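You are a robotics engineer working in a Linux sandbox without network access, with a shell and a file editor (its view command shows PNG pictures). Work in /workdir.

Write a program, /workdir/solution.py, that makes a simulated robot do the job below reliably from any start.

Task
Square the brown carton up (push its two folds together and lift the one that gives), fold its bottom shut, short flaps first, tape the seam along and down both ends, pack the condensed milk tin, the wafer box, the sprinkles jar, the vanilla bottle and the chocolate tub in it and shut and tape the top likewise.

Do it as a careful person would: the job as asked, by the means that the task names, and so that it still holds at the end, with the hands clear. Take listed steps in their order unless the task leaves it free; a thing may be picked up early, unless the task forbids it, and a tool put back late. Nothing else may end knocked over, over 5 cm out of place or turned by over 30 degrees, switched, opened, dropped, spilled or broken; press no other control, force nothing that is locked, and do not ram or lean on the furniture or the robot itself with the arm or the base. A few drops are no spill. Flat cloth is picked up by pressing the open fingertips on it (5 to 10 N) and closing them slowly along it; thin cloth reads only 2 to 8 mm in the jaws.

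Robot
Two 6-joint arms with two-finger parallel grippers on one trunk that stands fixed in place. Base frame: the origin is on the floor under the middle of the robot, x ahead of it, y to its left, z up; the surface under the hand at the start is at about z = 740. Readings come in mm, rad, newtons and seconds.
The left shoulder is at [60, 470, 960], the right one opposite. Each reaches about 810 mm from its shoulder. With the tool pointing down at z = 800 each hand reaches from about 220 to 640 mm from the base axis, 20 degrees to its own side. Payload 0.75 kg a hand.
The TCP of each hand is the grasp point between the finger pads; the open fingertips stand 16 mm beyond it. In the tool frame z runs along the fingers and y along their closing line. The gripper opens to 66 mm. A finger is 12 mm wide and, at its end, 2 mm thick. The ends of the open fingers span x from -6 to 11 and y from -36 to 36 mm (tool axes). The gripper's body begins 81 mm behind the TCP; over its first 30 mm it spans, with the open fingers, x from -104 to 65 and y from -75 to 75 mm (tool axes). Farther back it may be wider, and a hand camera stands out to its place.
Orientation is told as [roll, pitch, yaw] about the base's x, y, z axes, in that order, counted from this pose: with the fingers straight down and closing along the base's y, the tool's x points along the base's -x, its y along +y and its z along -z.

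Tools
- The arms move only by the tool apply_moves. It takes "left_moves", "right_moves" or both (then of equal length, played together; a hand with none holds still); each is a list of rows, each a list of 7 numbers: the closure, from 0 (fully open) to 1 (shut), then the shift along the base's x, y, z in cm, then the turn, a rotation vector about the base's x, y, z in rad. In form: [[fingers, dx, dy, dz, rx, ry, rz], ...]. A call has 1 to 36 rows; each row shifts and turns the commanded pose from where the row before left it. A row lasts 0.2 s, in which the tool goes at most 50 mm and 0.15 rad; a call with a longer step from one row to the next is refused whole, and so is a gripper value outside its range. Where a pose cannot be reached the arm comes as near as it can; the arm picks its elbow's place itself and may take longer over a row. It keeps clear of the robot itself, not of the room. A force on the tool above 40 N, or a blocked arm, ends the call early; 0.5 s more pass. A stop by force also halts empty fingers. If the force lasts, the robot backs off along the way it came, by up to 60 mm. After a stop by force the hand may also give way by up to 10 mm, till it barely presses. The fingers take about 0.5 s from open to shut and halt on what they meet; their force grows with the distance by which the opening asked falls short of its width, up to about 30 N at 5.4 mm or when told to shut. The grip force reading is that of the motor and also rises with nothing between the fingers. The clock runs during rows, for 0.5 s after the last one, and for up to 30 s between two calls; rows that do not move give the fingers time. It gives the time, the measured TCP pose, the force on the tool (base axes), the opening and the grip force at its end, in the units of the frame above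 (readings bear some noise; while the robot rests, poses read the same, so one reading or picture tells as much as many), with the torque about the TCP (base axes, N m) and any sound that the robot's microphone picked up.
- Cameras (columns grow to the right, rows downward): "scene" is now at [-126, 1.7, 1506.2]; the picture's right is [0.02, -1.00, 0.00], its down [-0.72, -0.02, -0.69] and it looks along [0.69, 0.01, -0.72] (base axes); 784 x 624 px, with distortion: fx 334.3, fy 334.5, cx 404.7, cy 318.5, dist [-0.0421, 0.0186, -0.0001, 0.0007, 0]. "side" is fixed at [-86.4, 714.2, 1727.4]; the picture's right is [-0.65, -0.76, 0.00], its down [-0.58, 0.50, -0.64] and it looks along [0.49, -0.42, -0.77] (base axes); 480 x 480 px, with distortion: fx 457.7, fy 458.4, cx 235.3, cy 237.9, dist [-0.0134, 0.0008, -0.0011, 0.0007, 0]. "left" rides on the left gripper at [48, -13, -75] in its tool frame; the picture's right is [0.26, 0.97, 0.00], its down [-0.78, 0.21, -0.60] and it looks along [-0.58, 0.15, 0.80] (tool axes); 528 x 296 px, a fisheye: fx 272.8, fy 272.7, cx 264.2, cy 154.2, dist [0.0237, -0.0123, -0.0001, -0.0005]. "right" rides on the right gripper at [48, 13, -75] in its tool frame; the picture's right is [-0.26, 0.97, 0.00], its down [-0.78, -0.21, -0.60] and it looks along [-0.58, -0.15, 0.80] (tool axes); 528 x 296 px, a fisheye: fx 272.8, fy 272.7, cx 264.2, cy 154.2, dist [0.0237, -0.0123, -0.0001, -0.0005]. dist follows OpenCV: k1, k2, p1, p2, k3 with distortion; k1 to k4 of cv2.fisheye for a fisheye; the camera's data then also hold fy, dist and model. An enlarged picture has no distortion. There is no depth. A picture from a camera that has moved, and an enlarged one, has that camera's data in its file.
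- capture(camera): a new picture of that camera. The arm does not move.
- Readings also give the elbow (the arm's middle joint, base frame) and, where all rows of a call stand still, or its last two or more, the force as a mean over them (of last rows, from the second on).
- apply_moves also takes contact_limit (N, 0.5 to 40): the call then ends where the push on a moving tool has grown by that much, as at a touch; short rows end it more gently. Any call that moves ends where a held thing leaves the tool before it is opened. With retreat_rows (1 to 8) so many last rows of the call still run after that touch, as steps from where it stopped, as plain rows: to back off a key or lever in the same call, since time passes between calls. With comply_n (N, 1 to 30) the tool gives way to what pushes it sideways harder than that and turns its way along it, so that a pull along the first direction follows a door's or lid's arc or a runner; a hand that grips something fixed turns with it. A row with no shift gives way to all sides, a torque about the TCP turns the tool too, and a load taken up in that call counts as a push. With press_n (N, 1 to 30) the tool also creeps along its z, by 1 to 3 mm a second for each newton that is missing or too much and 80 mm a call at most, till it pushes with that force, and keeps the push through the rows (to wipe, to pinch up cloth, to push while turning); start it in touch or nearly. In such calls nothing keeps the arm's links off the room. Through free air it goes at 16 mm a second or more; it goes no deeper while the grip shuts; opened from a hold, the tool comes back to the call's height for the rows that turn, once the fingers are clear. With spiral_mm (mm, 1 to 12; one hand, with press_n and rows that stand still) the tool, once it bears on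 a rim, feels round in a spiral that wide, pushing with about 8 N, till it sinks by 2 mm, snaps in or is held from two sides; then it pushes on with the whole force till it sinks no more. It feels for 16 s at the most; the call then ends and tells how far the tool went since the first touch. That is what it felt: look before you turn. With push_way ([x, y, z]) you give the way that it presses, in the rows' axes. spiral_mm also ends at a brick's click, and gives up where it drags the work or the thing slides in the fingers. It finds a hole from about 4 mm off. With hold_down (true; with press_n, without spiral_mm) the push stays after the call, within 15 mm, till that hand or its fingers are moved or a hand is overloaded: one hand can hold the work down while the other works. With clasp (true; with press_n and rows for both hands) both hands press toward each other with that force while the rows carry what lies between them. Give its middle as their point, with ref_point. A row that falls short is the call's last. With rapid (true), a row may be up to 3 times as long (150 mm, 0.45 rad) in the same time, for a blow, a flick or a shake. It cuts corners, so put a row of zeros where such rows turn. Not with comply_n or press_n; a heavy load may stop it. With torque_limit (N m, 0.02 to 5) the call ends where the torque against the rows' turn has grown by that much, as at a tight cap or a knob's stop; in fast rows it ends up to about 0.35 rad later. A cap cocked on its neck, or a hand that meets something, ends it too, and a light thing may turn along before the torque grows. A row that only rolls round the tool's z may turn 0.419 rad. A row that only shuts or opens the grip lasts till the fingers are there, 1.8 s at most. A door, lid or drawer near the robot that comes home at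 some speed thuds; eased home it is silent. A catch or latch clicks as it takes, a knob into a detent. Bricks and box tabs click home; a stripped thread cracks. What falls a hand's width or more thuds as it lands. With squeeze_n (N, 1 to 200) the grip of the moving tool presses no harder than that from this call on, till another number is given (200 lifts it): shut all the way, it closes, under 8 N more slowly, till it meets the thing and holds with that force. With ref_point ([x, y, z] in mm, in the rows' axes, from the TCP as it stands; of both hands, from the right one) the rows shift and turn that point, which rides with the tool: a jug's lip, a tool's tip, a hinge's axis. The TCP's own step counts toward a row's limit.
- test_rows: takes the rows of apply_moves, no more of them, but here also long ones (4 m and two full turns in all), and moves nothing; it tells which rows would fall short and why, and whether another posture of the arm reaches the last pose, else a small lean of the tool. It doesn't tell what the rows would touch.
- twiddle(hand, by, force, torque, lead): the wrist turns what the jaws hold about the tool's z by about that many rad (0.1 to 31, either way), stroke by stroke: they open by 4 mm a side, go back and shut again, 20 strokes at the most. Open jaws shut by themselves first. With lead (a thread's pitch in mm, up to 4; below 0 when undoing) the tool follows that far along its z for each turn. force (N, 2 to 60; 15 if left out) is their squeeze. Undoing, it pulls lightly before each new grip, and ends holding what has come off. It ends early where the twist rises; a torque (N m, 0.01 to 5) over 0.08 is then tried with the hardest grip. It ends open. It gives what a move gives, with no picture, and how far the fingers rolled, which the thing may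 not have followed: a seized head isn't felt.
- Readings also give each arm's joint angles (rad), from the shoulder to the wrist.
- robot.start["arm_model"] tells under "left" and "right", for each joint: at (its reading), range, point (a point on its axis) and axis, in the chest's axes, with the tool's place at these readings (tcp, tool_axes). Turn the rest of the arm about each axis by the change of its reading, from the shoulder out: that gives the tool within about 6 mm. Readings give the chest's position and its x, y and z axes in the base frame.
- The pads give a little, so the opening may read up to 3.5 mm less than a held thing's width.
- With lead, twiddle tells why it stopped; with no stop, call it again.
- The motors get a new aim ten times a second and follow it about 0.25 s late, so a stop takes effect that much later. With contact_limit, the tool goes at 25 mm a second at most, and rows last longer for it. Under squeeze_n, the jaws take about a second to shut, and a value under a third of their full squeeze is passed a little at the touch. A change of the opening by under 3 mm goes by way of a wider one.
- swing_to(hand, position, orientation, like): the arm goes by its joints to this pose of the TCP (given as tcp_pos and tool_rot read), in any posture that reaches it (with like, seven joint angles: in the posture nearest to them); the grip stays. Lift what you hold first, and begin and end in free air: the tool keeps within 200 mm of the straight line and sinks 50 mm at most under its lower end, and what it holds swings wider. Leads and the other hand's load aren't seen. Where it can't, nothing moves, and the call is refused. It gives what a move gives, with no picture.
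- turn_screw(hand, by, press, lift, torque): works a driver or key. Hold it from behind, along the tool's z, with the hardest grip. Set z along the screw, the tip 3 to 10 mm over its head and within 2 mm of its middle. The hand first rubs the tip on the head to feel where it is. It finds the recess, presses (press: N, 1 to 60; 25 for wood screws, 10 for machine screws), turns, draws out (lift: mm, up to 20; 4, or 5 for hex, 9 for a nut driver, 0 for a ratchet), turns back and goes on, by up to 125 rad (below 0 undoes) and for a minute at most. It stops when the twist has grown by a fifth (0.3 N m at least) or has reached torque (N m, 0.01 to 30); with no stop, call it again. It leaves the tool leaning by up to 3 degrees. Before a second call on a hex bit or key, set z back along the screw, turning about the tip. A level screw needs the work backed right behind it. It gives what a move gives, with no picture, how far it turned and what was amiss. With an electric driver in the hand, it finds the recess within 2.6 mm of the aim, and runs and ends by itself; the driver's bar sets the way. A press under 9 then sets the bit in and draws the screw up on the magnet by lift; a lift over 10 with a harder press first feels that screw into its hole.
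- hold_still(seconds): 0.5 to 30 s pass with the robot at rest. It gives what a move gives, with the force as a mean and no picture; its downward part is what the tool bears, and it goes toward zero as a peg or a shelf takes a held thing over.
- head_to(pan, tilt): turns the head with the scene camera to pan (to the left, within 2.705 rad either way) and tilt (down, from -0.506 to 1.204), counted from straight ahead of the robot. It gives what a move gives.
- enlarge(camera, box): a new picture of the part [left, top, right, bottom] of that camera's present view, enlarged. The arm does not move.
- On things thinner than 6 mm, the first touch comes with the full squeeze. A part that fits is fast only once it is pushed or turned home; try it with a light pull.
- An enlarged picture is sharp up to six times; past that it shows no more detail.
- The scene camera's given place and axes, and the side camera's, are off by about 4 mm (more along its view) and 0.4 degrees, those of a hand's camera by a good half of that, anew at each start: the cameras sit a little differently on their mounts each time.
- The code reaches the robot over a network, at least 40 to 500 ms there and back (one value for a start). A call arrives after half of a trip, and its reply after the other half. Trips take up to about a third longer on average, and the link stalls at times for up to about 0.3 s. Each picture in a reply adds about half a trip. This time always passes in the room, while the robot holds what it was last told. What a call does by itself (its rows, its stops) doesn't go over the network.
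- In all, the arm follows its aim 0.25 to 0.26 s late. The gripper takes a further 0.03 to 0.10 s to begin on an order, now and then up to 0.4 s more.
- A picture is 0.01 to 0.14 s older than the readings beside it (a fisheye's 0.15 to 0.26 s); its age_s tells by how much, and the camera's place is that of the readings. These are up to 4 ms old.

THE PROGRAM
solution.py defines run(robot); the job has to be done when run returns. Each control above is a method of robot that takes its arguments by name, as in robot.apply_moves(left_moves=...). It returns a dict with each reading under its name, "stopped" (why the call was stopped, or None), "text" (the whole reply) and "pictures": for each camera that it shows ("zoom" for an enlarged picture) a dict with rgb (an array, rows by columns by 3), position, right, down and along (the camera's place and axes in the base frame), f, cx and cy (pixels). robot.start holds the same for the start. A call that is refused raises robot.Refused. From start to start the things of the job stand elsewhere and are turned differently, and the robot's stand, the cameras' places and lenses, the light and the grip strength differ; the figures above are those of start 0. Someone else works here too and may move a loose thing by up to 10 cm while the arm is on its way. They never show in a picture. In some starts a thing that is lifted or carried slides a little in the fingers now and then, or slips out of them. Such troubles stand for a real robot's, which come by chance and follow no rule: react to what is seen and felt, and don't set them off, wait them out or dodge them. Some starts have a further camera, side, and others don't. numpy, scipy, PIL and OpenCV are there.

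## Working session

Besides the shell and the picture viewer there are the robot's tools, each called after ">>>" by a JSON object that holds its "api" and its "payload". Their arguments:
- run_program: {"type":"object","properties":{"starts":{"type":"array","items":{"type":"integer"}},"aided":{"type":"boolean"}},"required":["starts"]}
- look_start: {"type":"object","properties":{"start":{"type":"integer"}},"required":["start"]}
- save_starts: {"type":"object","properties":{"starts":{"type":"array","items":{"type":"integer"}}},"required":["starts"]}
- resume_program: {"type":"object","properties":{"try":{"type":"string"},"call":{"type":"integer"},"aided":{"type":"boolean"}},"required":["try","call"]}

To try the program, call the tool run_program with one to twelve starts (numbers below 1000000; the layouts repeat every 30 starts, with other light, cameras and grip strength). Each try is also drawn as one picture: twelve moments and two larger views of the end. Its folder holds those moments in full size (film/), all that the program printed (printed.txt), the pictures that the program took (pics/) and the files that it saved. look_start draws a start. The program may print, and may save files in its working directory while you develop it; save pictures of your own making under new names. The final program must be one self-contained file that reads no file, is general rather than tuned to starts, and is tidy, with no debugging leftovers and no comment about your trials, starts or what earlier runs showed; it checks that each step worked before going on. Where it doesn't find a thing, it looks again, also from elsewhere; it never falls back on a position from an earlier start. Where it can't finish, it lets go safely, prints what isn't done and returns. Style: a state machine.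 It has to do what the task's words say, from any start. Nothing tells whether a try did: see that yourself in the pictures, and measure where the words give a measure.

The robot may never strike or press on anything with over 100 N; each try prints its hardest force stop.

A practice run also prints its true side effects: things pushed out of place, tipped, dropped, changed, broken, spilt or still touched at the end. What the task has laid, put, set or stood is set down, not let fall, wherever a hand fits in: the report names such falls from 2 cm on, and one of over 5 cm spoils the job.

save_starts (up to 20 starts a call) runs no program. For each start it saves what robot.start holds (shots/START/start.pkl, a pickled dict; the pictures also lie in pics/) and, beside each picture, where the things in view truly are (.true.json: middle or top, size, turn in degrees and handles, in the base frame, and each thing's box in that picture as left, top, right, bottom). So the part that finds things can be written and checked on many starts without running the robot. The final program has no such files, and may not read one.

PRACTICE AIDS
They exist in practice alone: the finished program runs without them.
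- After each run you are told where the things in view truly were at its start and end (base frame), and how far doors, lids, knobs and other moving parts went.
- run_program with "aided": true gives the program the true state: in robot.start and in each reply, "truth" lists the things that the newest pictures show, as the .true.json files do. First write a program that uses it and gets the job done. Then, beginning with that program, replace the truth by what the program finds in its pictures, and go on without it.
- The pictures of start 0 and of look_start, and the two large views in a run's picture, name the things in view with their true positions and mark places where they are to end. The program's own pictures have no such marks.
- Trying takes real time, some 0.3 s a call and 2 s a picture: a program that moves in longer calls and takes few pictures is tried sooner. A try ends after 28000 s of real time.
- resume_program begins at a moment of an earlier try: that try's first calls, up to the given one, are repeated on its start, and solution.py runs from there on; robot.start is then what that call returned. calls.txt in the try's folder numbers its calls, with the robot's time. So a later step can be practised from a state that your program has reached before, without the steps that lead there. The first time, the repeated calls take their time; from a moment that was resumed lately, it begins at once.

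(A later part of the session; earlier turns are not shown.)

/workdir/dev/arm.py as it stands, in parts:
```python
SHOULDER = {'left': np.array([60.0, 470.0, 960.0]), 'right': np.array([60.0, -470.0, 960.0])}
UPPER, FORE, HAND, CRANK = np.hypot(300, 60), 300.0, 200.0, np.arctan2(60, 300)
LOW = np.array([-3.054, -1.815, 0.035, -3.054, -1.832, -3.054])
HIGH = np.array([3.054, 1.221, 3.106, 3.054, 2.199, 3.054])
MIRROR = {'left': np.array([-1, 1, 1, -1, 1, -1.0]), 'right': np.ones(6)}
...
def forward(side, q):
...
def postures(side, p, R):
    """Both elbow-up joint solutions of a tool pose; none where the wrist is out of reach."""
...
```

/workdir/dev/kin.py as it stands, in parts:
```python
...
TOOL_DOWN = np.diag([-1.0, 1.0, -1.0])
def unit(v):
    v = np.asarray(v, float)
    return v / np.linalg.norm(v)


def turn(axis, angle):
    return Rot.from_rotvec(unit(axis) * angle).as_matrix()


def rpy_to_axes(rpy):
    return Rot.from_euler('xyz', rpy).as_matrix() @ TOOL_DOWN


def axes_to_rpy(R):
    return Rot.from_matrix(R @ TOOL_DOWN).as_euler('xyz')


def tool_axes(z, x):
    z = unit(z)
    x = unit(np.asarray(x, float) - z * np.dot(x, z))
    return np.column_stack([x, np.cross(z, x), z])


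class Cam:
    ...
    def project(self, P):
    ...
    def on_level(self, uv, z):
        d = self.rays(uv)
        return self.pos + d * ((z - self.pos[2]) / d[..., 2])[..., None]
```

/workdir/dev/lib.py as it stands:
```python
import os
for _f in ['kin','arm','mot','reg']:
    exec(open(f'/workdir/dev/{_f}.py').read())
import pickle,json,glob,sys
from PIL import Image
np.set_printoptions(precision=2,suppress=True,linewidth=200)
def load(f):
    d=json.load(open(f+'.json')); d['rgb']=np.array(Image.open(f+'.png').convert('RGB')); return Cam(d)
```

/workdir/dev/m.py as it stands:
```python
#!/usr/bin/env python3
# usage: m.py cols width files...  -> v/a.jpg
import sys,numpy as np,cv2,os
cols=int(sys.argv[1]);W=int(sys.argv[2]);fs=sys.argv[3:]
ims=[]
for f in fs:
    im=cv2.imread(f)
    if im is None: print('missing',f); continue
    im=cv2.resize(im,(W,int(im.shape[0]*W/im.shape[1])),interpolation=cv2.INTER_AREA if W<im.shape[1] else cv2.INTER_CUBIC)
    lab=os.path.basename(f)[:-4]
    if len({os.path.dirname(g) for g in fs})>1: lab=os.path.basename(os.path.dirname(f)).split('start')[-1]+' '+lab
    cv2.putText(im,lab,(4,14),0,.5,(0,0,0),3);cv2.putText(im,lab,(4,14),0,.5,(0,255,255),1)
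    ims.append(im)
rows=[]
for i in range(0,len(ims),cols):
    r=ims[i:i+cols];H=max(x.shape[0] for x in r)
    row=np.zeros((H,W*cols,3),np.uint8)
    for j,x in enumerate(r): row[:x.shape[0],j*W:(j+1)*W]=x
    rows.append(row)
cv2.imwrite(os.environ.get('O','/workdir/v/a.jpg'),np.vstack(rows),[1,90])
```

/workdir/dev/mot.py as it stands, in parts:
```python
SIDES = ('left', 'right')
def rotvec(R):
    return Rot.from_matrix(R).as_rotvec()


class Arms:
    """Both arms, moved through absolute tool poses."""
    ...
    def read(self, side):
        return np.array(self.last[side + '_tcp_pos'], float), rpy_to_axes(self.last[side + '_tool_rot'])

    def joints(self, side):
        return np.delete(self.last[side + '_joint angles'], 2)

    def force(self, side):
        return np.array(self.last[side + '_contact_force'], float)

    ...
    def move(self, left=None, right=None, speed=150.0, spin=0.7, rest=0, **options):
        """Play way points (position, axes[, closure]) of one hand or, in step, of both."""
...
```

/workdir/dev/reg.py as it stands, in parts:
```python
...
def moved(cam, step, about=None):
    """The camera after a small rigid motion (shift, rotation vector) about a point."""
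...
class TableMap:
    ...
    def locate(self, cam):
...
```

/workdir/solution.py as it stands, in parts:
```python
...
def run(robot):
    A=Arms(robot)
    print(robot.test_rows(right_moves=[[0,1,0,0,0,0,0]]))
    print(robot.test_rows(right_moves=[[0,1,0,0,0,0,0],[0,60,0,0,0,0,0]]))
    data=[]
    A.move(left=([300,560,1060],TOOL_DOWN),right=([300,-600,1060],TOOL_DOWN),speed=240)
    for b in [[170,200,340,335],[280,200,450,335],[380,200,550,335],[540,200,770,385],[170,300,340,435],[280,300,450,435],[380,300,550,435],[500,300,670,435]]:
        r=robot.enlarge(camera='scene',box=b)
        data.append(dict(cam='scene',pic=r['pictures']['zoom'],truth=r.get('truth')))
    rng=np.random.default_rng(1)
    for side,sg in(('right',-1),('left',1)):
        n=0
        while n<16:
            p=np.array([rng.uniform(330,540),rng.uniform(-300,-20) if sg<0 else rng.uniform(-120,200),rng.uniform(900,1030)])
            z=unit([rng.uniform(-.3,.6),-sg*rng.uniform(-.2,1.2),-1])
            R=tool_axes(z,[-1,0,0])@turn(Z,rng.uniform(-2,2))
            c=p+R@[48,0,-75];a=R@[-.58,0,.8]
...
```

```bash
cd /workdir/dev; cat > c2.py <<'E'
from lib import *
if not os.path.exists('c2.pkl'):
    data=pickle.load(open(glob.glob('/workdir/runs/005*/cal.pkl')[0],'rb'))
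    def height(x,y):
        a=np.radians(-94.4);u=(x-493)*np.cos(a)+(y+44)*np.sin(a);v=-(x-493)*np.sin(a)+(y+44)*np.cos(a)
        return np.where((u>-100)&(u<250)&(abs(v)<130),np.minimum(752.5,747+(u+100)*.035),740.)
    sc=[Cam(d['pic']) for d in data if d['cam']=='scene']
    M=TableMap(sc,height)
    V=[]
    for d in data:
        if d['cam']=='scene':continue
        c0=Cam(d['pic']);c=M.locate(c0);c0.rgb=None;c.rgb=None
        V.append(dict(side=d['cam'],q=d['q'],qc=d['qc'],c0=c0,c=c))
    sc[0].rgb=None
    pickle.dump((V,sc[0]),open('c2.pkl','wb'))
V,S=pickle.load(open('c2.pkl','rb'))
def levers(side,q):
    # gravity torque-like terms per joint
    def pe(q):
        p,R,w,e=forward(side,q)
        return (0.9*(w+R[:,2]*90-R[:,0]*10)[2]+0.9*((w+e)/2)[2]+0.8*(e[2]*.7))*9.81e-3
    return -np.array([(pe(q+np.eye(6)[i]*1e-4)-pe(q))/1e-4 for i in range(6)])
for v in V:
    v['tau']=levers(v['side'],v['q'])
    v['fk']=forward(v['side'],v['q'])[:2]
def pred(v,x):
    k=6+12*(v['side']=='right')
    p0,R0=v['fk']
    dq=x[k:k+6]+x[30:36]*v['tau']+x[36:42]*np.tanh(v['tau']/.1)*[0,0,0,1,1,1]+x[42:48]*np.tanh((v['q']-v['qc'])/.003)*[1,0,0,1,1,1]
    p,R=forward(v['side'],v['q']+dq)[:2]
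    c=copy.copy(v['c0'])
    c.pos=p+R@(R0.T@(c.pos-p0)+x[k+6:k+9]);c.R=R@Rot.from_rotvec(x[k+9:k+12]).as_matrix()@R0.T@c.R
    return c
def run(sig):
    def res(y):
        x=y*sig;out=[y]
        S2=moved(S,x[:6])
        for v in V:
            uv,P=v['c'].pairs;uv=uv[::4];P=P[::4]
            P2=S2.on_level(S.project(P),P[:,2])
            out.append((pred(v,x).on_level(uv,P[:,2])-P2)[:,:2].ravel()/1.0)
        return np.concatenate(out)
    f=least_squares(res,np.zeros(48),loss='soft_l1',max_nfev=12)
    x=f.x*sig
    print('rms',np.sqrt(np.mean(f.fun[48:]**2)),'scene',x[:3],np.degrees(x[3:6]))
    for k in(6,18):print(np.degrees(x[k:k+6]),x[k+6:k+9],np.degrees(x[k+9:k+12]))
    print(np.degrees(x[30:]).reshape(3,6))
    return x
base=[4,4,4,.007,.007,.007]+([.04]*6+[2,2,2,.004,.004,.004])*2
run(np.array(base+[1e-9]*18))
run(np.array(base+[.01]*6+[1e-9]*12))
run(np.array(base+[.01]*18))
E
time python3 c2.py
```

```text
rms 0.4670696522372329 scene [1.74 1.98 2.2 ] [-0.12 -0.08 -0.33]
[ 1.05 -0.1   0.09 -2.21 -2.22 -0.23] [-0.82  0.44 -2.87] [-0.01  0.04 -0.  ]
[ 0.72  0.24 -0.35 -2.54 -1.2   0.09] [-1.33 -0.66  1.35] [0.17 0.15 0.  ]
[[ 0. -0. -0.  0. -0. -0.]
 [ 0. -0. -0. -0.  0.  0.]
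 [-0.  0. -0.  0.  0.  0.]]
rms 0.4273950823550943 scene [3.38 2.6  3.92] [-0.13 -0.   -0.37]
[ 0.96  0.4  -0.18 -2.19 -2.09 -0.33] [-1.26  0.67 -4.38] [ 0.03  0.16 -0.  ]
[ 0.63  0.57 -0.47 -2.53 -1.12  0.09] [-1.7  -0.22  1.01] [ 0.24  0.24 -0.01]
[[-0.   -0.02 -0.03 -0.04  0.01  0.1 ]
 [-0.    0.    0.    0.    0.   -0.  ]
 [-0.    0.    0.   -0.   -0.    0.  ]]
rms 0.4043050291596509 scene [4.19 2.36 4.13] [-0.1   0.04 -0.37]
[ 0.94  0.5  -0.29 -2.2  -2.08 -0.36] [-1.36  0.72 -4.65] [ 0.04  0.18 -0.  ]
[ 0.65  0.59 -0.55 -2.53 -1.11  0.12] [-1.88 -0.08  1.24] [ 0.25  0.26 -0.02]
[[ 0.   -0.03 -0.02  0.14 -0.09  0.  ]
 [-0.   -0.    0.   -0.03  0.04  0.17]
 [ 0.01 -0.   -0.   -0.01  0.01  0.04]]
real	0m18.241s
user	0m20.752s
sys	0m0.617s
```

```bash
cd /workdir; cat > dev/e3.py <<'E'
import json,pickle,time
np.set_printoptions(precision=2,suppress=True,linewidth=200)
def run(robot):
    A=Arms(robot)
    data=[]
    rng=np.random.default_rng(int(robot.start['right_tcp_pos'][0]*10))
    A.move(left=([350,400,1060],TOOL_DOWN),right=([350,-400,1060],TOOL_DOWN),speed=240)
    def pick(side,sg,small):
        p0,R0=A.aim[side]
        while True:
            if small:
                p=p0+rng.normal(0,small,3);R=Rot.from_rotvec(rng.normal(0,small/300,3)).as_matrix()@R0
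            else:
                p=np.array([rng.uniform(300,620),sg*rng.uniform(150,500),rng.uniform(930,1100)])
                R=tool_axes([rng.uniform(-.3,.9),-sg*rng.uniform(-.4,1.2),-1],[-1,0,0])@turn(Z,rng.uniform(-1,1))
            if p[2]<910 or sg*p[1]<130 or p[0]>650 or p[0]<280: continue
            ok=True
            for t in(.25,.5,.75,1):
                qs=postures(side,p0+(p-p0)*t,Rot.from_rotvec(rotvec(R@R0.T)*t).as_matrix()@R0)
                if not qs or (qs[0]<LOW+.1).any() or (qs[0]>HIGH-.1).any() or qs[0][2]<.5 or qs[0][4]<.3: ok=False
            if ok:return p,R
    for i in range(80):
        small=[0,30,10,4][i%4]
        A.move(left=pick('left',1,small),right=pick('right',-1,small),speed=[200,100,50,20][i%4])
        d={s:(A.joints(s),postures(s,*A.aim[s])[0],A.force(s),A.last[s+'_moment'],postures(s,*A.read(s))[0]) for s in SIDES}
        A.last=robot.hold_still(seconds=1.)
        data.append((d,{s:A.joints(s) for s in SIDES}))
    pickle.dump(data,open('fr.pkl','wb'))
E
cat dev/kin.py dev/arm.py dev/mot.py dev/e3.py > solution.py
```

```text
(no output)
```

>>> {"api": "run_program", "payload": {"starts": [0,1]}}

```text
start 0: the program ran to its end; ended at 257 s after 161 calls; force stops 0; side effects: none; picture: runs/006_start0/film.png
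truly, at the start (base frame, mm): brown carton middle [493.0, -44.0, 742.0], turned -94.0 degrees; condensed milk tin middle [359.0, 205.0, 773.0], turned -3.0 degrees; brown carton inside top [444.0, -40.0, 818.0], turned -94.0 degrees; wafer box middle [442.0, 154.0, 780.0], turned 74.0 degrees; sprinkles jar middle [618.0, 144.0, 777.0], turned -4.0 degrees; vanilla bottle middle [548.0, 143.0, 781.0], turned 172.0 degrees; chocolate tub middle [643.0, 233.0, 767.0], turned 63.0 degrees; brown carton left bottom flap middle [405.0, -12.0, 748.0], turned to 0.0 degrees (shut 90.0, open 0.0); brown carton front bottom flap middle [399.0, -37.0, 742.0], turned to 0.0 degrees (shut 90.0, open 0.0); brown carton back bottom flap middle [388.0, -186.0, 751.0], turned to 0.0 degrees (shut 90.0, open 0.0); brown carton left wall middle [495.0, -19.0, 748.0], turned to 2.0 degrees (shut 90.0, open 0.0); brown carton back wall middle [481.0, -193.0, 751.0], turned to 178.0 degrees (shut 90.0, open 0.0); brown carton left top flap middle [585.0, -26.0, 748.0], turned to 0.0 degrees (shut 90.0, open 0.0); brown carton front top flap middle [587.0, -51.0, 742.0], turned to 0.0 degrees (shut 90.0, open 0.0); brown carton back top flap middle [575.0, -201.0, 751.0], turned to 0.0 degrees (shut 90.0, open 0.0); yellow pudding basin middle [465.0, 510.0, 776.0], turned -90.0 degrees
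truly, at the end (base frame, mm): brown carton middle [493.0, -44.0, 742.0], turned -94.0 degrees; condensed milk tin middle [359.0, 205.0, 773.0], turned -3.0 degrees; brown carton inside top [444.0, -40.0, 818.0], turned -94.0 degrees; wafer box middle [442.0, 154.0, 780.0], turned 74.0 degrees; sprinkles jar middle [618.0, 144.0, 777.0], turned -4.0 degrees; vanilla bottle middle [548.0, 143.0, 781.0], turned 172.0 degrees; chocolate tub middle [643.0, 233.0, 767.0], turned 63.0 degrees; green tape gun middle [445.0, -399.0, 769.0], turned 7.0 degrees; brown carton right wall middle [479.0, -219.0, 744.0], turned to 2.0 degrees (shut 90.0, open 0.0); brown carton back wall middle [481.0, -193.0, 751.0], turned to 178.0 degrees (shut 90.0, open 0.0); brown carton right top flap middle [569.0, -225.0, 744.0], turned to -0.0 degrees (shut 90.0, open 0.0); brown carton back top flap middle [575.0, -201.0, 751.0], turned to 0.0 degrees (shut 90.0, open 0.0); brown carton right bottom flap middle [390.0, -211.0, 744.0], turned to -0.0 degrees (shut 90.0, open 0.0); brown carton back bottom flap middle [388.0, -186.0, 751.0], turned to 0.0 degrees (shut 90.0, open 0.0); carton leaflet middle [734.0, -142.0, 873.0], turned -90.0 degrees; push pop lid middle [485.0, -536.0, 749.0], turned -90.0 degrees
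truly, parts that move: brown carton left bottom flap turns from 90 (shut) to 0 (open) degrees: 0 at the start, 0 to 0 on the way, 0 at the end; brown carton front bottom flap turns from 90 (shut) to 0 (open) degrees: 0 at the start, 0 to 0 on the way, 0 at the end; brown carton back bottom flap turns from 90 (shut) to 0 (open) degrees: 0 at the start, 0 to 0 on the way, 0 at the end; brown carton left wall turns from 90 (shut) to 0 (open) degrees: 2 at the start, 2 to 2 on the way, 2 at the end; brown carton back wall turns from 90 (shut) to 0 (open) degrees: 178 at the start, 178 to 178 on the way, 178 at the end; brown carton left top flap turns from 90 (shut) to 0 (open) degrees: 0 at the start, 0 to 0 on the way, 0 at the end; brown carton front top flap turns from 90 (shut) to 0 (open) degrees: 0 at the start, 0 to 0 on the way, 0 at the end; brown carton back top flap turns from 90 (shut) to 0 (open) degrees: 0 at the start, 0 to 0 on the way, 0 at the end

start 1: the program ran to its end; ended at 269 s after 161 calls; force stops 0; side effects: none; picture: runs/006_start1/film.png
truly, at the start (base frame, mm): brown carton middle [422.0, -45.0, 742.0], turned -80.0 degrees; condensed milk tin middle [437.0, 136.0, 773.0], turned -3.0 degrees; brown carton inside top [373.0, -54.0, 818.0], turned -80.0 degrees; wafer box middle [653.0, 193.0, 780.0], turned -96.0 degrees; sprinkles jar middle [348.0, 119.0, 777.0], turned 158.0 degrees; vanilla bottle middle [570.0, 190.0, 781.0], turned 19.0 degrees; chocolate tub middle [590.0, 112.0, 767.0], turned -88.0 degrees; brown carton left bottom flap middle [329.0, -37.0, 748.0], turned to 0.0 degrees (shut 90.0, open 0.0); brown carton front bottom flap middle [330.0, -62.0, 742.0], turned to 0.0 degrees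 (shut 90.0, open 0.0); brown carton back bottom flap middle [356.0, -209.0, 751.0], turned to 0.0 degrees (shut 90.0, open 0.0); brown carton left wall middle [417.0, -20.0, 748.0], turned to 2.0 degrees (shut 90.0, open 0.0); brown carton back wall middle [449.0, -193.0, 751.0], turned to 178.0 degrees (shut 90.0, open 0.0); brown carton right bottom flap middle [365.0, -233.0, 744.0], turned to -0.0 degrees (shut 90.0, open 0.0); brown carton right wall middle [453.0, -218.0, 744.0], turned to 2.0 degrees (shut 90.0, open 0.0); brown carton left top flap middle [506.0, -4.0, 748.0], turned to 0.0 degrees (shut 90.0, open 0.0); brown carton front top flap middle [514.0, -28.0, 742.0], turned to 0.0 degrees (shut 90.0, open 0.0)
truly, at the end (base frame, mm): brown carton middle [422.0, -45.0, 742.0], turned -80.0 degrees; condensed milk tin middle [437.0, 136.0, 773.0], turned -3.0 degrees; brown carton inside top [373.0, -54.0, 818.0], turned -80.0 degrees; wafer box middle [653.0, 193.0, 780.0], turned -96.0 degrees; sprinkles jar middle [348.0, 119.0, 777.0], turned 158.0 degrees; vanilla bottle middle [570.0, 190.0, 781.0], turned 19.0 degrees; chocolate tub middle [590.0, 112.0, 767.0], turned -88.0 degrees; crank paddle middle [510.0, 356.0, 800.0], turned 0.0 degrees; coil spring middle [473.0, 276.0, 762.0], turned -90.0 degrees; avocado wedge middle [382.0, 306.0, 756.0], turned -84.0 degrees; lock knob middle [527.0, 276.0, 761.0], turned -90.0 degrees; avocado cube middle [382.0, 364.0, 756.0], turned -96.0 degrees; blue tasting dish middle [382.0, 335.0, 744.0], turned -90.0 degrees; oak peg board middle [500.0, 328.0, 757.0], turned -90.0 degrees; brown carton right bottom flap middle [365.0, -233.0, 744.0], turned to -0.0 degrees (shut 90.0, open 0.0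); brown carton back bottom flap middle [356.0, -209.0, 751.0], turned to 0.0 degrees (shut 90.0, open 0.0)
truly, parts that move: brown carton left bottom flap turns from 90 (shut) to 0 (open) degrees: 0 at the start, 0 to 0 on the way, 0 at the end; brown carton front bottom flap turns from 90 (shut) to 0 (open) degrees: 0 at the start, 0 to 0 on the way, 0 at the end; brown carton back bottom flap turns from 90 (shut) to 0 (open) degrees: 0 at the start, 0 to 0 on the way, 0 at the end; brown carton left wall turns from 90 (shut) to 0 (open) degrees: 2 at the start, 2 to 2 on the way, 2 at the end; brown carton back wall turns from 90 (shut) to 0 (open) degrees: 178 at the start, 178 to 178 on the way, 178 at the end; brown carton right bottom flap turns from 90 (shut) to 0 (open) degrees: -0 at the start, -0 to -0 on the way, -0 at the end; brown carton right wall turns from 90 (shut) to 0 (open) degrees: 2 at the start, 2 to 2 on the way, 2 at the end; brown carton left top flap turns from 90 (shut) to 0 (open) degrees: 0 at the start, 0 to 0 on the way, 0 at the end
```

```bash
cd /workdir/dev; python3 -c "import matplotlib" ; cat > plot.py <<'E'
import numpy as np,cv2
COL=[(255,0,0),(0,0,255),(0,160,0),(200,0,200),(0,160,200),(120,120,0),(0,0,0),(128,128,128)]
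def plot(series,title='',W=380,H=260,line=False):
    im=np.full((H,W,3),255,np.uint8)
    xs=np.concatenate([np.ravel(s[0]) for s in series]);ys=np.concatenate([np.ravel(s[1]) for s in series])
    x0,x1,y0,y1=np.nanmin(xs),np.nanmax(xs)+1e-9,np.nanmin(ys),np.nanmax(ys)+1e-9
    f=lambda x,y:(int(45+(x-x0)/(x1-x0)*(W-55)),int(H-20-(y-y0)/(y1-y0)*(H-38)))
    for t in np.linspace(0,1,5):
        x,y=x0+t*(x1-x0),y0+t*(y1-y0)
        cv2.line(im,f(x,y0),f(x,y1),(225,)*3);cv2.line(im,f(x0,y),f(x1,y),(225,)*3)
        cv2.putText(im,'%.3g'%x,(f(x,y0)[0]-15,H-5),0,.35,(0,0,0));cv2.putText(im,'%.3g'%y,(0,f(x0,y)[1]+4),0,.35,(0,0,0))
    for s,c in zip(series,COL*5):
        P=[f(x,y) for x,y in zip(*s[:2]) if np.isfinite(y)]
        for p in P: cv2.circle(im,p,2,c,-1)
        if line: cv2.polylines(im,[np.array(P)],False,c)
    cv2.putText(im,title,(50,12),0,.45,(0,0,0))
    return im
def grid(ims,cols,f='/workdir/v/a.jpg'):
    ims=list(ims)+[ims[0]*0]*(-len(ims)%cols)
    cv2.imwrite(f,np.vstack([np.hstack(ims[i:i+cols]) for i in range(0,len(ims),cols)]))
E
cat > f1.py <<'E'
from lib import *
from plot import *
def levers(side,q):
    def pe(q):
        p,R,w,e=forward(side,q)
        return (0.9*(w+R[:,2]*90-R[:,0]*10)[2]+0.9*((w+e)/2)[2]+0.8*(e[2]*.7))*9.81e-3
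    return -np.array([(pe(q+np.eye(6)[i]*1e-4)-pe(q))/1e-4 for i in range(6)])
S=[[] for _ in range(12)]
for f in sorted(glob.glob('../runs/*/fr.pkl')):
    D=pickle.load(open(f,'rb'))
    for s in SIDES:
        q=np.array([d[0][s][0] for d in D]);qc=np.array([d[0][s][1] for d in D]);q2=np.array([d[1][s] for d in D])
        tau=np.array([levers(s,x) for x in q])
        print(np.abs(q2-q).mean(0)*1000)
        for j in range(6):
            S[j].append((np.clip(qc[1:,j]-q2[:-1,j],-.1,.1)*1e3,(q2-qc)[1:,j]*1e3))
            S[6+j].append((tau[1:,j if j else 1],(q2-qc)[1:,j]*1e3))
grid([plot(s,f'j{j%6} err vs '+('step' if j<6 else 'tau')) for j,s in enumerate(S)],3)
E
python3 f1.py
```

```text
[0.86 1.25 2.59 1.7  1.65 1.18]
[1.23 1.61 2.86 2.04 2.21 1.61]
[1.19 1.6  2.75 2.09 2.13 1.65]
[1.06 1.43 2.68 1.79 1.69 1.19]Traceback (most recent call last):
  File "<string>", line 1, in <module>
    import matplotlib
ModuleNotFoundError: No module named 'matplotlib'
```

View /workdir/v/a.jpg

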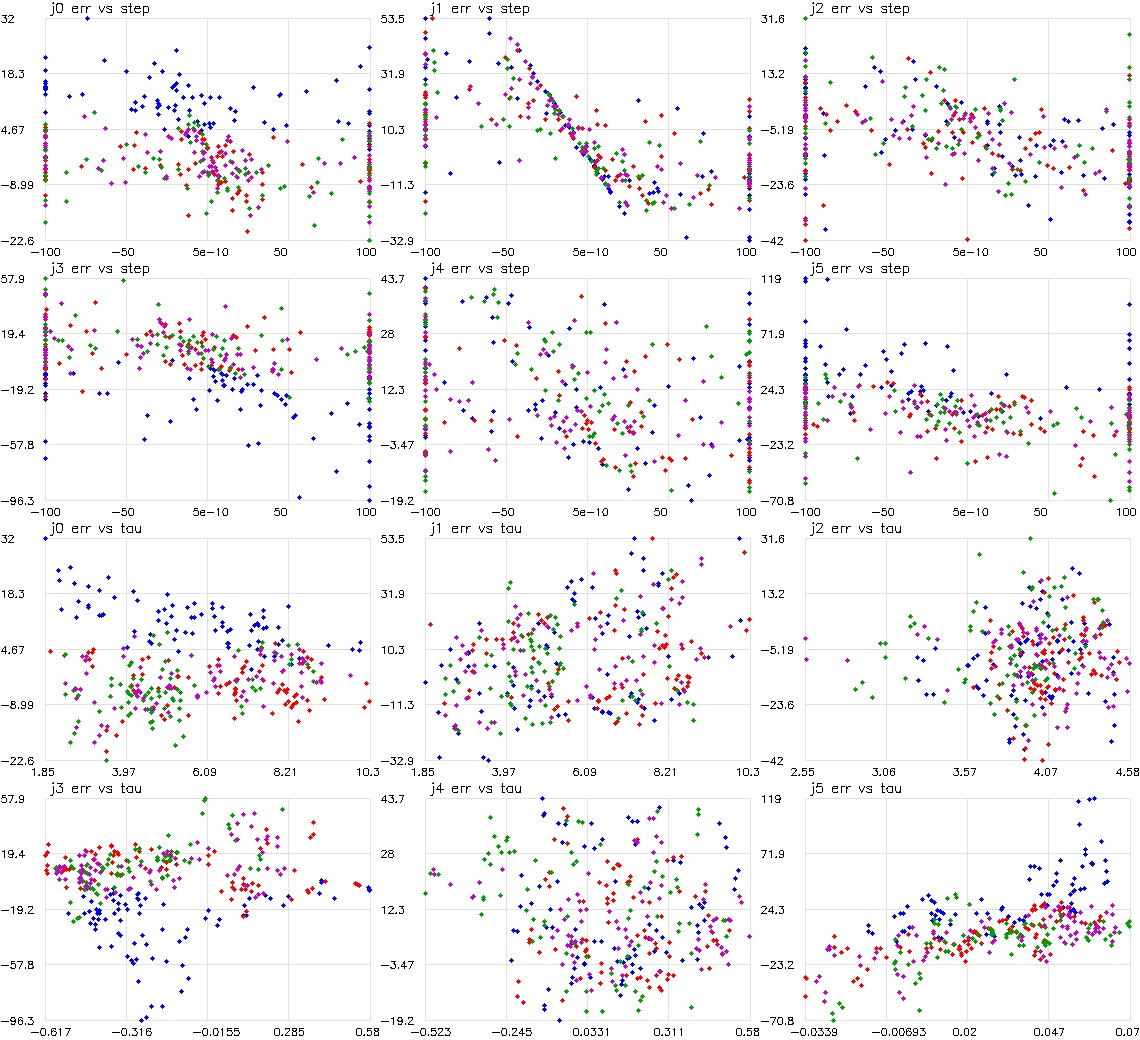

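```bash
cd /workdir/dev; ls -l --time-style=full-iso ../runs/006*/ | awk '{print $7,$9}'; cat > f2.py <<'E'
from lib import *
from plot import *
def levers(side,q):
    def pe(q):
        p,R,w,e=forward(side,q)
        return (0.9*(w+R[:,2]*90-R[:,0]*10)[2]+0.9*((w+e)/2)[2]+0.8*(e[2]*.7))*9.81e-3
    return -np.array([(pe(q+np.eye(6)[i]*1e-4)-pe(q))/1e-4 for i in range(6)])
S=[[] for _ in range(12)]
for f in sorted(glob.glob('../runs/006*/fr.pkl')):
    D=pickle.load(open(f,'rb'))
    st=pickle.load(open(f'../shots/{f.split("start")[1][0]}/start.pkl','rb'))
    for s in SIDES:
        q=np.array([d[0][s][0] for d in D]);qc=np.array([d[0][s][1] for d in D]);q2=np.array([d[1][s] for d in D])
        tau=np.array([levers(s,x) for x in q])
        P=[forward(s,x)[:2] for x in qc]
        dR=rpy_to_axes(st[s+'_tool_rot']).T@TOOL_DOWN
        def QC(x): return np.array([postures(s,p+x[:3],R@dR@Rot.from_rotvec(x[3:6]).as_matrix())[0] for p,R in P])
        def res(x):
            qc=QC(x);out=[]
            for j in range(6):
                lo=qc[1:,j]+x[6+j]*tau[1:,j]-x[12+j]-x[18+j]*abs(tau[1:,j]);hi=qc[1:,j]+x[6+j]*tau[1:,j]+x[12+j]+x[18+j]*abs(tau[1:,j])
                out.append(q2[1:,j]-np.minimum(np.maximum(q2[:-1,j],lo),hi))
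            return np.r_[np.concatenate(out)*1e3,x[6:]*100]
        fit=least_squares(res,np.r_[np.zeros(12),np.ones(6)*.005,np.zeros(6)],loss='soft_l1',x_scale=[1]*3+[.003]*21,max_nfev=25)
        print(fit.x[:3],fit.x[3:6]*1e3,'\n',fit.x[6:].reshape(3,6)*1e3,np.median(abs(fit.fun[:-18].reshape(6,-1)),1))
        qc=QC(fit.x)
        for j in range(6):
            S[j].append((np.clip(qc[1:,j]-q2[:-1,j],-.1,.1)*1e3,(q2-qc)[1:,j]*1e3))
            S[6+j].append((tau[1:,j if j else 1],(q2-qc)[1:,j]*1e3))
grid([plot(s,f'j{j%6} err vs '+('step' if j<6 else 'tau'),H=200) for j,s in enumerate(S)],3)
E
python3 f2.py
```

```text
 
 
00:00:00.000000000 calls.txt
22:40:32.261338056 film
00:00:00.000000000 film.png
22:40:17.881337450 fr.pkl
22:36:14.400504544 pics
22:36:14.344415904 printed.txt
22:36:13.798670484 solution.py
 
 
 
00:00:00.000000000 calls.txt
22:40:39.101338345 film
00:00:00.000000000 film.png
22:40:25.509337771 fr.pkl
22:36:14.468760523 pics
22:36:14.429327181 printed.txt
22:36:13.886322537 solution.py
[-0.33 -1.06  7.08] [15.18 10.53  1.47] 
 [[-0.    3.27  1.64 10.21  8.85 25.24]
 [ 2.07  9.65  9.03  2.62  4.3   3.51]
 [-0.    1.42 -0.46 -1.04 -5.92  1.17]] [1.54 1.33 2.56 2.   2.47 2.99]
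[2.14 0.56 8.82] [-7.97 -7.42 -3.32] 
 [[ 0.    2.58  1.76  8.22  3.16 16.27]
 [ 1.76 11.43 13.67  1.09  5.26  3.22]
 [ 0.    1.03 -2.15  2.74 -3.8   5.53]] [1.19 2.21 3.65 1.85 2.7  2.52]
[ 0.25 -0.38  8.17] [ 8.11 -4.11  0.78] 
 [[  0.     2.9    1.74   9.04   0.26  -6.52]
 [  2.2    7.39   9.26   4.16   1.16   5.5 ]
 [  0.     1.17  -1.41  -3.99   6.87 -47.22]] [1.91 2.   3.31 1.89 2.67 2.76]
[1.37 0.79 8.87] [-5.53 -5.76 -1.32] 
 [[ 0.    3.18  1.29 11.77  7.22 20.99]
 [ 2.1   8.47  5.28  3.13  3.03  3.73]
 [ 0.    1.23  0.02 -2.07  0.08 -2.88]] [1.7  2.   2.81 1.81 3.   3.4 ]
```

View /workdir/v/a.jpg

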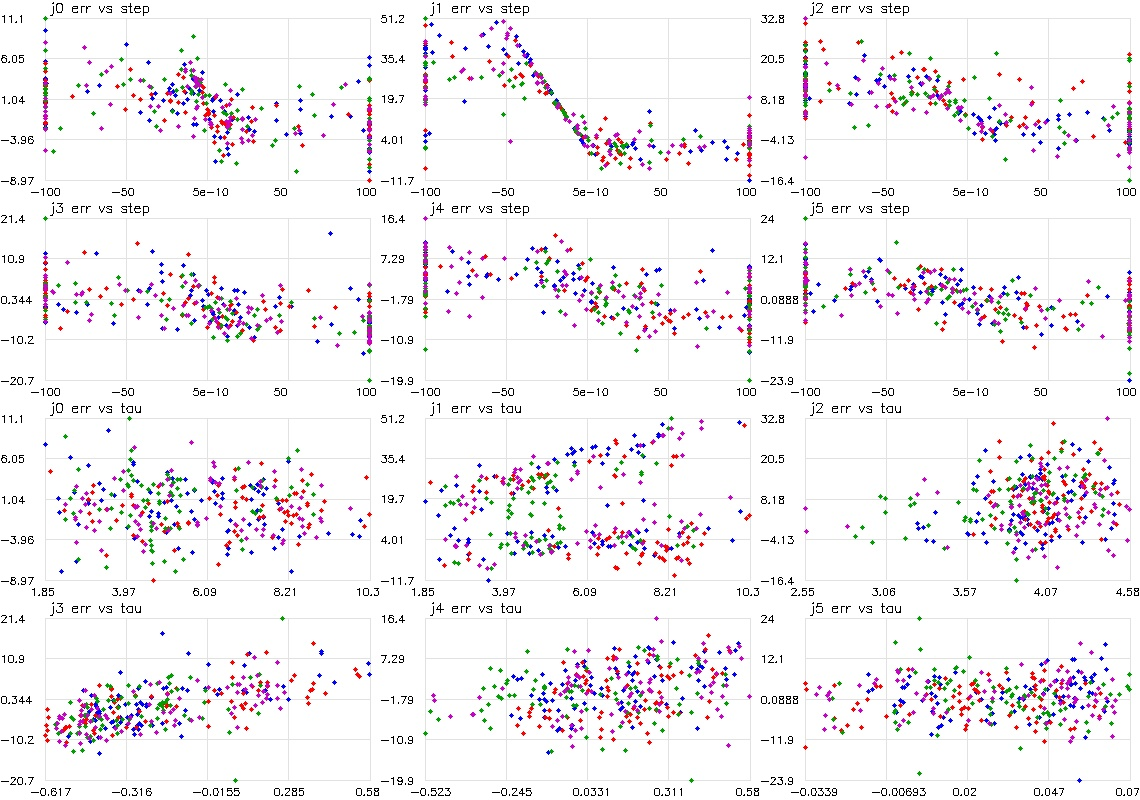

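```bash
cd /workdir
cat > dev/mot.py <<'E'


SIDES = ('left', 'right')
GIVE = np.array([0.0, 3.0, 1.7, 10.0, 6.0, 14.0]) * 1e-3
DRAG = np.array([2.0, 5.0, 4.0, 2.6, 3.3, 3.5]) * 1e-3
DRAG_BY_LOAD = np.array([0.0, 1.75, 0.7, 0.0, 0.0, 0.0]) * 1e-3


class Trouble(Exception):
    """A step cannot be done as planned."""


def rotvec(R):
    return Rot.from_matrix(R).as_rotvec()


def blend(a, b, t):
    return a[0] + (b[0] - a[0]) * t, Rot.from_rotvec(rotvec(b[1] @ a[1].T) * t).as_matrix() @ a[1]


def margin(q):
    return min((q - LOW).min(), (HIGH - q).min(), q[2] - CRANK - 0.1)


def posture(side, p, R, near=None):
    fits = [q for q in postures(side, np.asarray(p, float), R) if margin(q) > 0]
    if not fits:
        return None
    return fits[0] if near is None else min(fits, key=lambda q: np.abs(q - near).sum())


def joint_lines(side, q):
    m = MIRROR[side]
    p, R, wrist, elbow = forward(side, q)
    pitch = turn(Z, q[0] * m[0]) @ Y
    fore = unit(wrist - elbow)
    axes = np.array([Z, pitch, pitch, fore, turn(fore, q[3] * m[3]) @ pitch, R[:, 2]]) * m[:, None]
    return axes, np.array([SHOULDER[side], SHOULDER[side], elbow, wrist, wrist, wrist]), p, R


def torques(side, q, loads=()):
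    """Joint torques (N m) from the arm's weight and from loads (tool point, force)."""
    axes, points, p, R = joint_lines(side, q)
    shoulder, elbow, wrist = points[1:4]
    weights = [(wrist + R @ [-10, 0, 90], -8.8 * Z), ((wrist + elbow) / 2, -8.8 * Z), (0.3 * shoulder + 0.7 * elbow, -7.8 * Z)]
    tau = np.zeros(6)
    for (at, f), n in zip(weights + [(p + R @ a, f) for a, f in loads], [6, 3, 2] + [6] * len(loads)):
        tau[:n] += (np.cross(at - points[:n], f) * axes[:n]).sum(1) / 1000
    return tau


class Arm:
    """What is known of one arm: its calibration, its goal and the command that leads there."""

    def __init__(self, side):
        self.side = side
        self.offset = np.zeros(6)
        self.trim = np.zeros(6)
        self.way = np.zeros(6)
        self.loads = []
        self.grip = 0.0
        self.goal = self.q = self.command = None

    def steer(self, p, R, lead=True):
        q = posture(self.side, p, R, self.q)
        if q is None:
            raise Trouble(f'the {self.side} hand cannot reach {np.round(p)}')
        if lead:
            self.way = np.clip(self.way + (q - self.q) / 0.004, -1, 1)
        tau = torques(self.side, q, self.loads)
        lag = GIVE * tau - self.way * (DRAG + DRAG_BY_LOAD * np.abs(tau))
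        self.goal, self.q = (np.array(p, float), R), q
        return forward(self.side, q - self.offset - lag + self.trim)[:2]


class Arms:
    """Both arms, moved through true tool poses."""

    def __init__(self, robot):
        self.robot = robot
        self.last = robot.start
        self.arm = {s: Arm(s) for s in SIDES}
        for s in SIDES:
            self.adopt(s)

    def reading(self, side):
        return np.array(self.last[side + '_tcp_pos'], float), rpy_to_axes(self.last[side + '_tool_rot'])

    def joints(self, side):
        return np.delete(self.last[side + '_joint angles'], 2) + self.arm[side].offset

    def pose(self, side):
        return forward(side, self.joints(side))[:2]

    def goal(self, side):
        return self.arm[side].goal

    def force(self, side):
        return np.array(self.last[side + '_contact_force'], float)

    def opening(self, side):
        return self.last[side + '_opening']

    def adopt(self, side):
        arm = self.arm[side]
        arm.command, arm.goal, arm.q = self.reading(side), self.pose(side), self.joints(side)
        arm.trim = np.zeros(6)

    def swing(self, side, p, R, like=None):
        arm = self.arm[side]
        arm.trim = np.zeros(6)
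        q = posture(side, p, R, like)
        if q is None:
            raise Trouble(f'the {side} hand cannot reach {np.round(p)}')
        arm.way, arm.q = np.sign(q - arm.q), q
        command = arm.steer(p, R)
        self.last = self.robot.swing_to(hand=side, position=command[0].tolist(), orientation=axes_to_rpy(command[1]).tolist(),
                                        like=np.insert(q - arm.offset, 2, 0).tolist())
        arm.command = command

    def move(self, left=None, right=None, speed=150.0, spin=0.6, rest=0, lead=True, **options):
        """Play way points (position, axes[, closure]) of one hand or, in step, of both. False if stopped early."""
        paths = {s: w if isinstance(w, list) else [w] for s, w in zip(SIDES, (left, right)) if w is not None}
        steps = [{s: (*self.arm[s].command, self.arm[s].grip) for s in paths}]
        for i in range(max(map(len, paths.values()))):
            legs, n = {}, 1
            for s, path in paths.items():
                a, w = self.goal(s), path[min(i, len(path) - 1)]
                b = a[0] if w[0] is None else np.asarray(w[0], float), a[1] if w[1] is None else w[1]
                legs[s] = a, b, w[2] if len(w) > 2 else steps[-1][s][2]
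                n = max(n, np.linalg.norm(b[0] - a[0]) / (0.2 * speed), np.linalg.norm(rotvec(b[1] @ a[1].T)) / (0.2 * spin))
            n = int(np.ceil(n))
            for k in range(1, n + 1):
                old = steps[-1]
                new = {s: (*self.arm[s].steer(*blend(a, b, k / n), lead), g) for s, (a, b, g) in legs.items()}
                parts = int(np.ceil(max(max(np.linalg.norm(new[s][0] - old[s][0]) / 49, np.linalg.norm(rotvec(new[s][1] @ old[s][1].T)) / 0.148, 1) for s in new)))
                steps += [{s: (*blend(old[s], new[s], (j + 1) / parts), new[s][2]) for s in new} for j in range(parts)]
        steps += [steps[-1]] * rest
        for first in range(0, len(steps) - 1, 36):
            part = steps[first:first + 37]
            rows = {s + '_moves': [[float(b[s][2]), *((b[s][0] - a[s][0]) / 10).tolist(), *rotvec(b[s][1] @ a[s][1].T).tolist()]
                                   for a, b in zip(part, part[1:])] for s in paths}
            self.last = self.robot.apply_moves(**rows, **options)
            for s in paths:
                self.arm[s].command, self.arm[s].grip = part[-1][s][:2], part[-1][s][2]
            if self.last['stopped']:
                print('STOP', self.last['stopped'])
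                for s in paths:
                    self.adopt(s)
                return False
        return True

    def settle(self, *sides, within=1.5, tries=3):
        """Trim the commands until free hands stand at their goals."""
        for _ in range(tries):
            off = [s for s in sides if np.linalg.norm(self.pose(s)[0] - self.goal(s)[0]) > within]
            if not off:
                return
            for s in off:
                self.arm[s].trim += np.clip(0.85 * (self.arm[s].q - self.joints(s)), -0.03, 0.03)
            self.move(**{s: (None, None) for s in off}, rest=1)
E
cat > dev/dbg.py <<'E'


import json,pickle,time
from PIL import Image
np.set_printoptions(precision=1,suppress=True,linewidth=200)
OFF0={'left':np.radians([1.05,-0.1,0.09,-2.21,-2.22,-0.23]),'right':np.radians([0.72,0.24,-0.35,-2.54,-1.2,0.09])}
rad=np.radians
TR={}
def truth(A):
    T={t['name'].replace('brown carton ',''):t for t in A.last.get('truth',[])}
    TR.update(T)
    return T
def st(A,tag='',sides=SIDES):
    T=truth(A)
    s=' '.join(''.join(w[0] for w in n.split()).replace('bb','Bb').replace('bt','Bt')+'=%d'%t['now'] for n,t in sorted(T.items()) if 'now' in t and ('flap' in n or 'wall' in n))
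    c=T.get('brown carton');g=T.get('green tape gun')
    if c: s+=f" C{[int(v) for v in c['centre']]} y{c['yaw']:.0f} t{c['tilt']}"
    if g and g['centre'][2]>770: s+=f" G{[int(v) for v in g['centre']]} y{g['yaw']:.0f} t{g['tilt']}"
    snd=[l for l in A.last['text'].split('\n') if 'sound' in l or 'heard' in l]
    print(tag,'t%.0f'%A.last['clock'],*[f"{x[0]}:e{A.pose(x)[0]-A.goal(x)[0]} F{A.force(x)} o{A.opening(x):.0f}" for x in sides],s,*snd)
NS=[0]
def snap(A,tag,at=(440,-90,830),size=280,cams=('scene',)):
    for cam in cams:
        if cam in SIDES:
            r=A.robot.enlarge(camera=cam,box=[124,0,404,250])
        else:
            c=CAM0.get(cam) or CAM0.setdefault(cam,Cam(A.robot.capture(camera=cam)['pictures'][cam]))
            u=c.project(np.array(at,float));h=size*c.f[0]/np.linalg.norm(c.pos-at);H,W=c.rgb.shape[:2]
            r=A.robot.enlarge(camera=cam,box=[int(max(0,u[0]-h)),int(max(0,u[1]-h*.8)),int(min(W,u[0]+h)),int(min(H,u[1]+h*.8))])
        Image.fromarray(r['pictures']['zoom']['rgb']).save(f'a{NS[0]:02d}_{tag}.jpg',quality=92);NS[0]+=1
CAM0={}
def begin(robot):
    A=Arms(robot)
    for s in SIDES:
        A.arm[s].offset=OFF0[s];A.adopt(s)
        A.arm[s].grip=1.0 if robot.start[s+'_grasp_force']>5 else 1-A.opening(s)/66
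    for c in('scene','side'):
        if c in robot.start.get('pictures',{}): CAM0[c]=Cam(robot.start['pictures'][c])
    return A
def tip(p,R,*g): return (np.array(p,float)-16*R[:,2],R,*g)
E
cat > dev/e4.py <<'E'
def run(robot):
    A=begin(robot)
    a=rad(-94.4);U=np.array([np.cos(a),np.sin(a),0]);V=np.cross(Z,U);O=np.array([493,-44,740.])
    def RL(t): return tool_axes(U*np.sin(rad(t))-Z*np.cos(rad(t)),-U-Z*.01)
    def RR(t): return tool_axes(-U*np.sin(rad(t))-Z*np.cos(rad(t)),U-Z*.01)
    A.swing('left',*tip(O-112*U+160*Z,RL(18)))
    A.swing('right',*tip(O+262*U+130*Z,RR(20)))
    A.move(left=tip(O-112*U+10*Z,RL(18)),right=tip(O+262*U+10*Z,RR(20)));st(A,'above')
    A.settle(*SIDES);st(A,'settled')
    for z in(6,3,0):
        A.move(left=tip(O-112*U+z*Z,RL(18)),right=tip(O+262*U+max(z,3)*Z,RR(20)),rest=1);st(A,f'z{z}')
    snap(A,'down',cams=('scene','left','right'))
    for d in(5,8,11):
        A.move(left=tip(O-(112-d)*U+1*Z,RL(18)),right=tip(O+(262-d)*U+3*Z,RR(20)),rest=1);st(A,f'in{d}')
    for th in(5,10,15,20,30,40,50,60,70,80,90,100,110,120):
        t=rad(th);d=U*np.cos(t)+Z*np.sin(t);n=U*np.sin(t)-Z*np.cos(t)
        r=np.interp(th,[0,20,50,90],[151,149,140,100])
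        A.move(right=tip(O+100*U+d*r+n*np.interp(th,[0,30],[0,6]),RR(np.interp(th,[0,90],[20,55]))),speed=50);st(A,f'th{th}')
        if th in(15,40,70,90,120):snap(A,f'th{th}')
    A.move(right=(A.goal('right')[0]+U*150+Z*60,None),speed=80);st(A,'off')
    snap(A,'off')
    for i in range(3):
        A.last=robot.hold_still(seconds=3);st(A,'wait')
    print(' '*2500)
E
cat > dev/mk <<'E'
#!/bin/bash
cd /workdir/dev; cat kin.py arm.py mot.py dbg.py "$@" > ../solution.py
E
cat > dev/last <<'E'
#!/bin/bash
# print + montage of last run
d=$(ls -d /workdir/runs/* | tail -1); echo $d; grep -v '^ *$' $d/printed.txt | cut -c1-260 | sed 's/\[ */[/g; s/  */ /g'
ls $d/a*.jpg >/dev/null 2>&1 && /workdir/dev/m.py ${1:-4} ${2:-390} $d/a*.jpg; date
E
chmod +x dev/mk dev/last; dev/mk e4.py
```

```text
(no output)
```

>>> {"api": "run_program", "payload": {"starts": [0], "aided": true}}

```text
start 0: the program ran to its end; ended at 49 s after 39 calls; force stops 0; side effects: kit box left is still touched; picture: runs/007_start0/film.png
truly, at the start (base frame, mm): brown carton middle [493.0, -44.0, 742.0], turned -94.0 degrees; condensed milk tin middle [359.0, 205.0, 773.0], turned -3.0 degrees; brown carton inside top [444.0, -40.0, 818.0], turned -94.0 degrees; wafer box middle [442.0, 154.0, 780.0], turned 74.0 degrees; sprinkles jar middle [618.0, 144.0, 777.0], turned -4.0 degrees; vanilla bottle middle [548.0, 143.0, 781.0], turned 172.0 degrees; chocolate tub middle [643.0, 233.0, 767.0], turned 63.0 degrees; brown carton left bottom flap middle [405.0, -12.0, 748.0], turned to 0.0 degrees (shut 90.0, open 0.0); brown carton front bottom flap middle [399.0, -37.0, 742.0], turned to 0.0 degrees (shut 90.0, open 0.0); brown carton back bottom flap middle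 [388.0, -186.0, 751.0], turned to 0.0 degrees (shut 90.0, open 0.0); brown carton left wall middle [495.0, -19.0, 748.0], turned to 2.0 degrees (shut 90.0, open 0.0); brown carton back wall middle [481.0, -193.0, 751.0], turned to 178.0 degrees (shut 90.0, open 0.0); brown carton left top flap middle [585.0, -26.0, 748.0], turned to 0.0 degrees (shut 90.0, open 0.0); brown carton front top flap middle [587.0, -51.0, 742.0], turned to 0.0 degrees (shut 90.0, open 0.0); brown carton back top flap middle [575.0, -201.0, 751.0], turned to 0.0 degrees (shut 90.0, open 0.0); yellow pudding basin middle [465.0, 510.0, 776.0], turned -90.0 degrees
truly, at the end (base frame, mm): brown carton middle [494.0, -41.0, 742.0], turned -95.0 degrees; condensed milk tin middle [359.0, 205.0, 773.0], turned -3.0 degrees; brown carton inside top [445.0, -37.0, 819.0], turned -95.0 degrees; wafer box middle [442.0, 159.0, 780.0], turned 76.0 degrees; sprinkles jar middle [618.0, 144.0, 777.0], turned -4.0 degrees; vanilla bottle middle [548.0, 143.0, 781.0], turned 172.0 degrees; chocolate tub middle [643.0, 233.0, 767.0], turned 63.0 degrees; brown carton left wall middle [496.0, -16.0, 748.0], turned to 2.0 degrees (shut 90.0, open 0.0); brown carton left bottom flap middle [407.0, -9.0, 748.0], turned to 0.0 degrees (shut 90.0, open 0.0); brown carton left top flap middle [586.0, -24.0, 748.0], turned to 0.0 degrees (shut 90.0, open 0.0); brown carton front bottom flap middle [401.0, -33.0, 742.0], turned to 0.0 degrees (shut 90.0, open 0.0); brown carton front top flap middle [588.0, -50.0, 742.0], turned to 0.0 degrees (shut 90.0, open 0.0); brown carton right wall middle [479.0, -216.0, 744.0], turned to 2.0 degrees (shut 90.0, open 0.0); brown carton back wall middle [481.0, -191.0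, 751.0], turned to 178.0 degrees (shut 90.0, open 0.0); brown carton right bottom flap middle [389.0, -208.0, 744.0], turned to -0.0 degrees (shut 90.0, open 0.0); brown carton back bottom flap middle [388.0, -183.0, 751.0], turned to 0.0 degrees (shut 90.0, open 0.0)
truly, parts that move: brown carton left bottom flap turns from 90 (shut) to 0 (open) degrees: 0 at the start, 0 to 0 on the way, 0 at the end; brown carton front bottom flap turns from 90 (shut) to 0 (open) degrees: 0 at the start, 0 to 0 on the way, 0 at the end; brown carton back bottom flap turns from 90 (shut) to 0 (open) degrees: 0 at the start, 0 to 0 on the way, 0 at the end; brown carton left wall turns from 90 (shut) to 0 (open) degrees: 2 at the start, 2 to 2 on the way, 2 at the end; brown carton back wall turns from 90 (shut) to 0 (open) degrees: 178 at the start, 178 to 178 on the way, 178 at the end; brown carton left top flap turns from 90 (shut) to 0 (open) degrees: 0 at the start, 0 to 0 on the way, 0 at the end; brown carton front top flap turns from 90 (shut) to 0 (open) degrees: 0 at the start, 0 to 0 on the way, 0 at the end; brown carton back top flap turns from 90 (shut) to 0 (open) degrees: 0 at the start, 0 to 0 on the way, 0 at the end
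```

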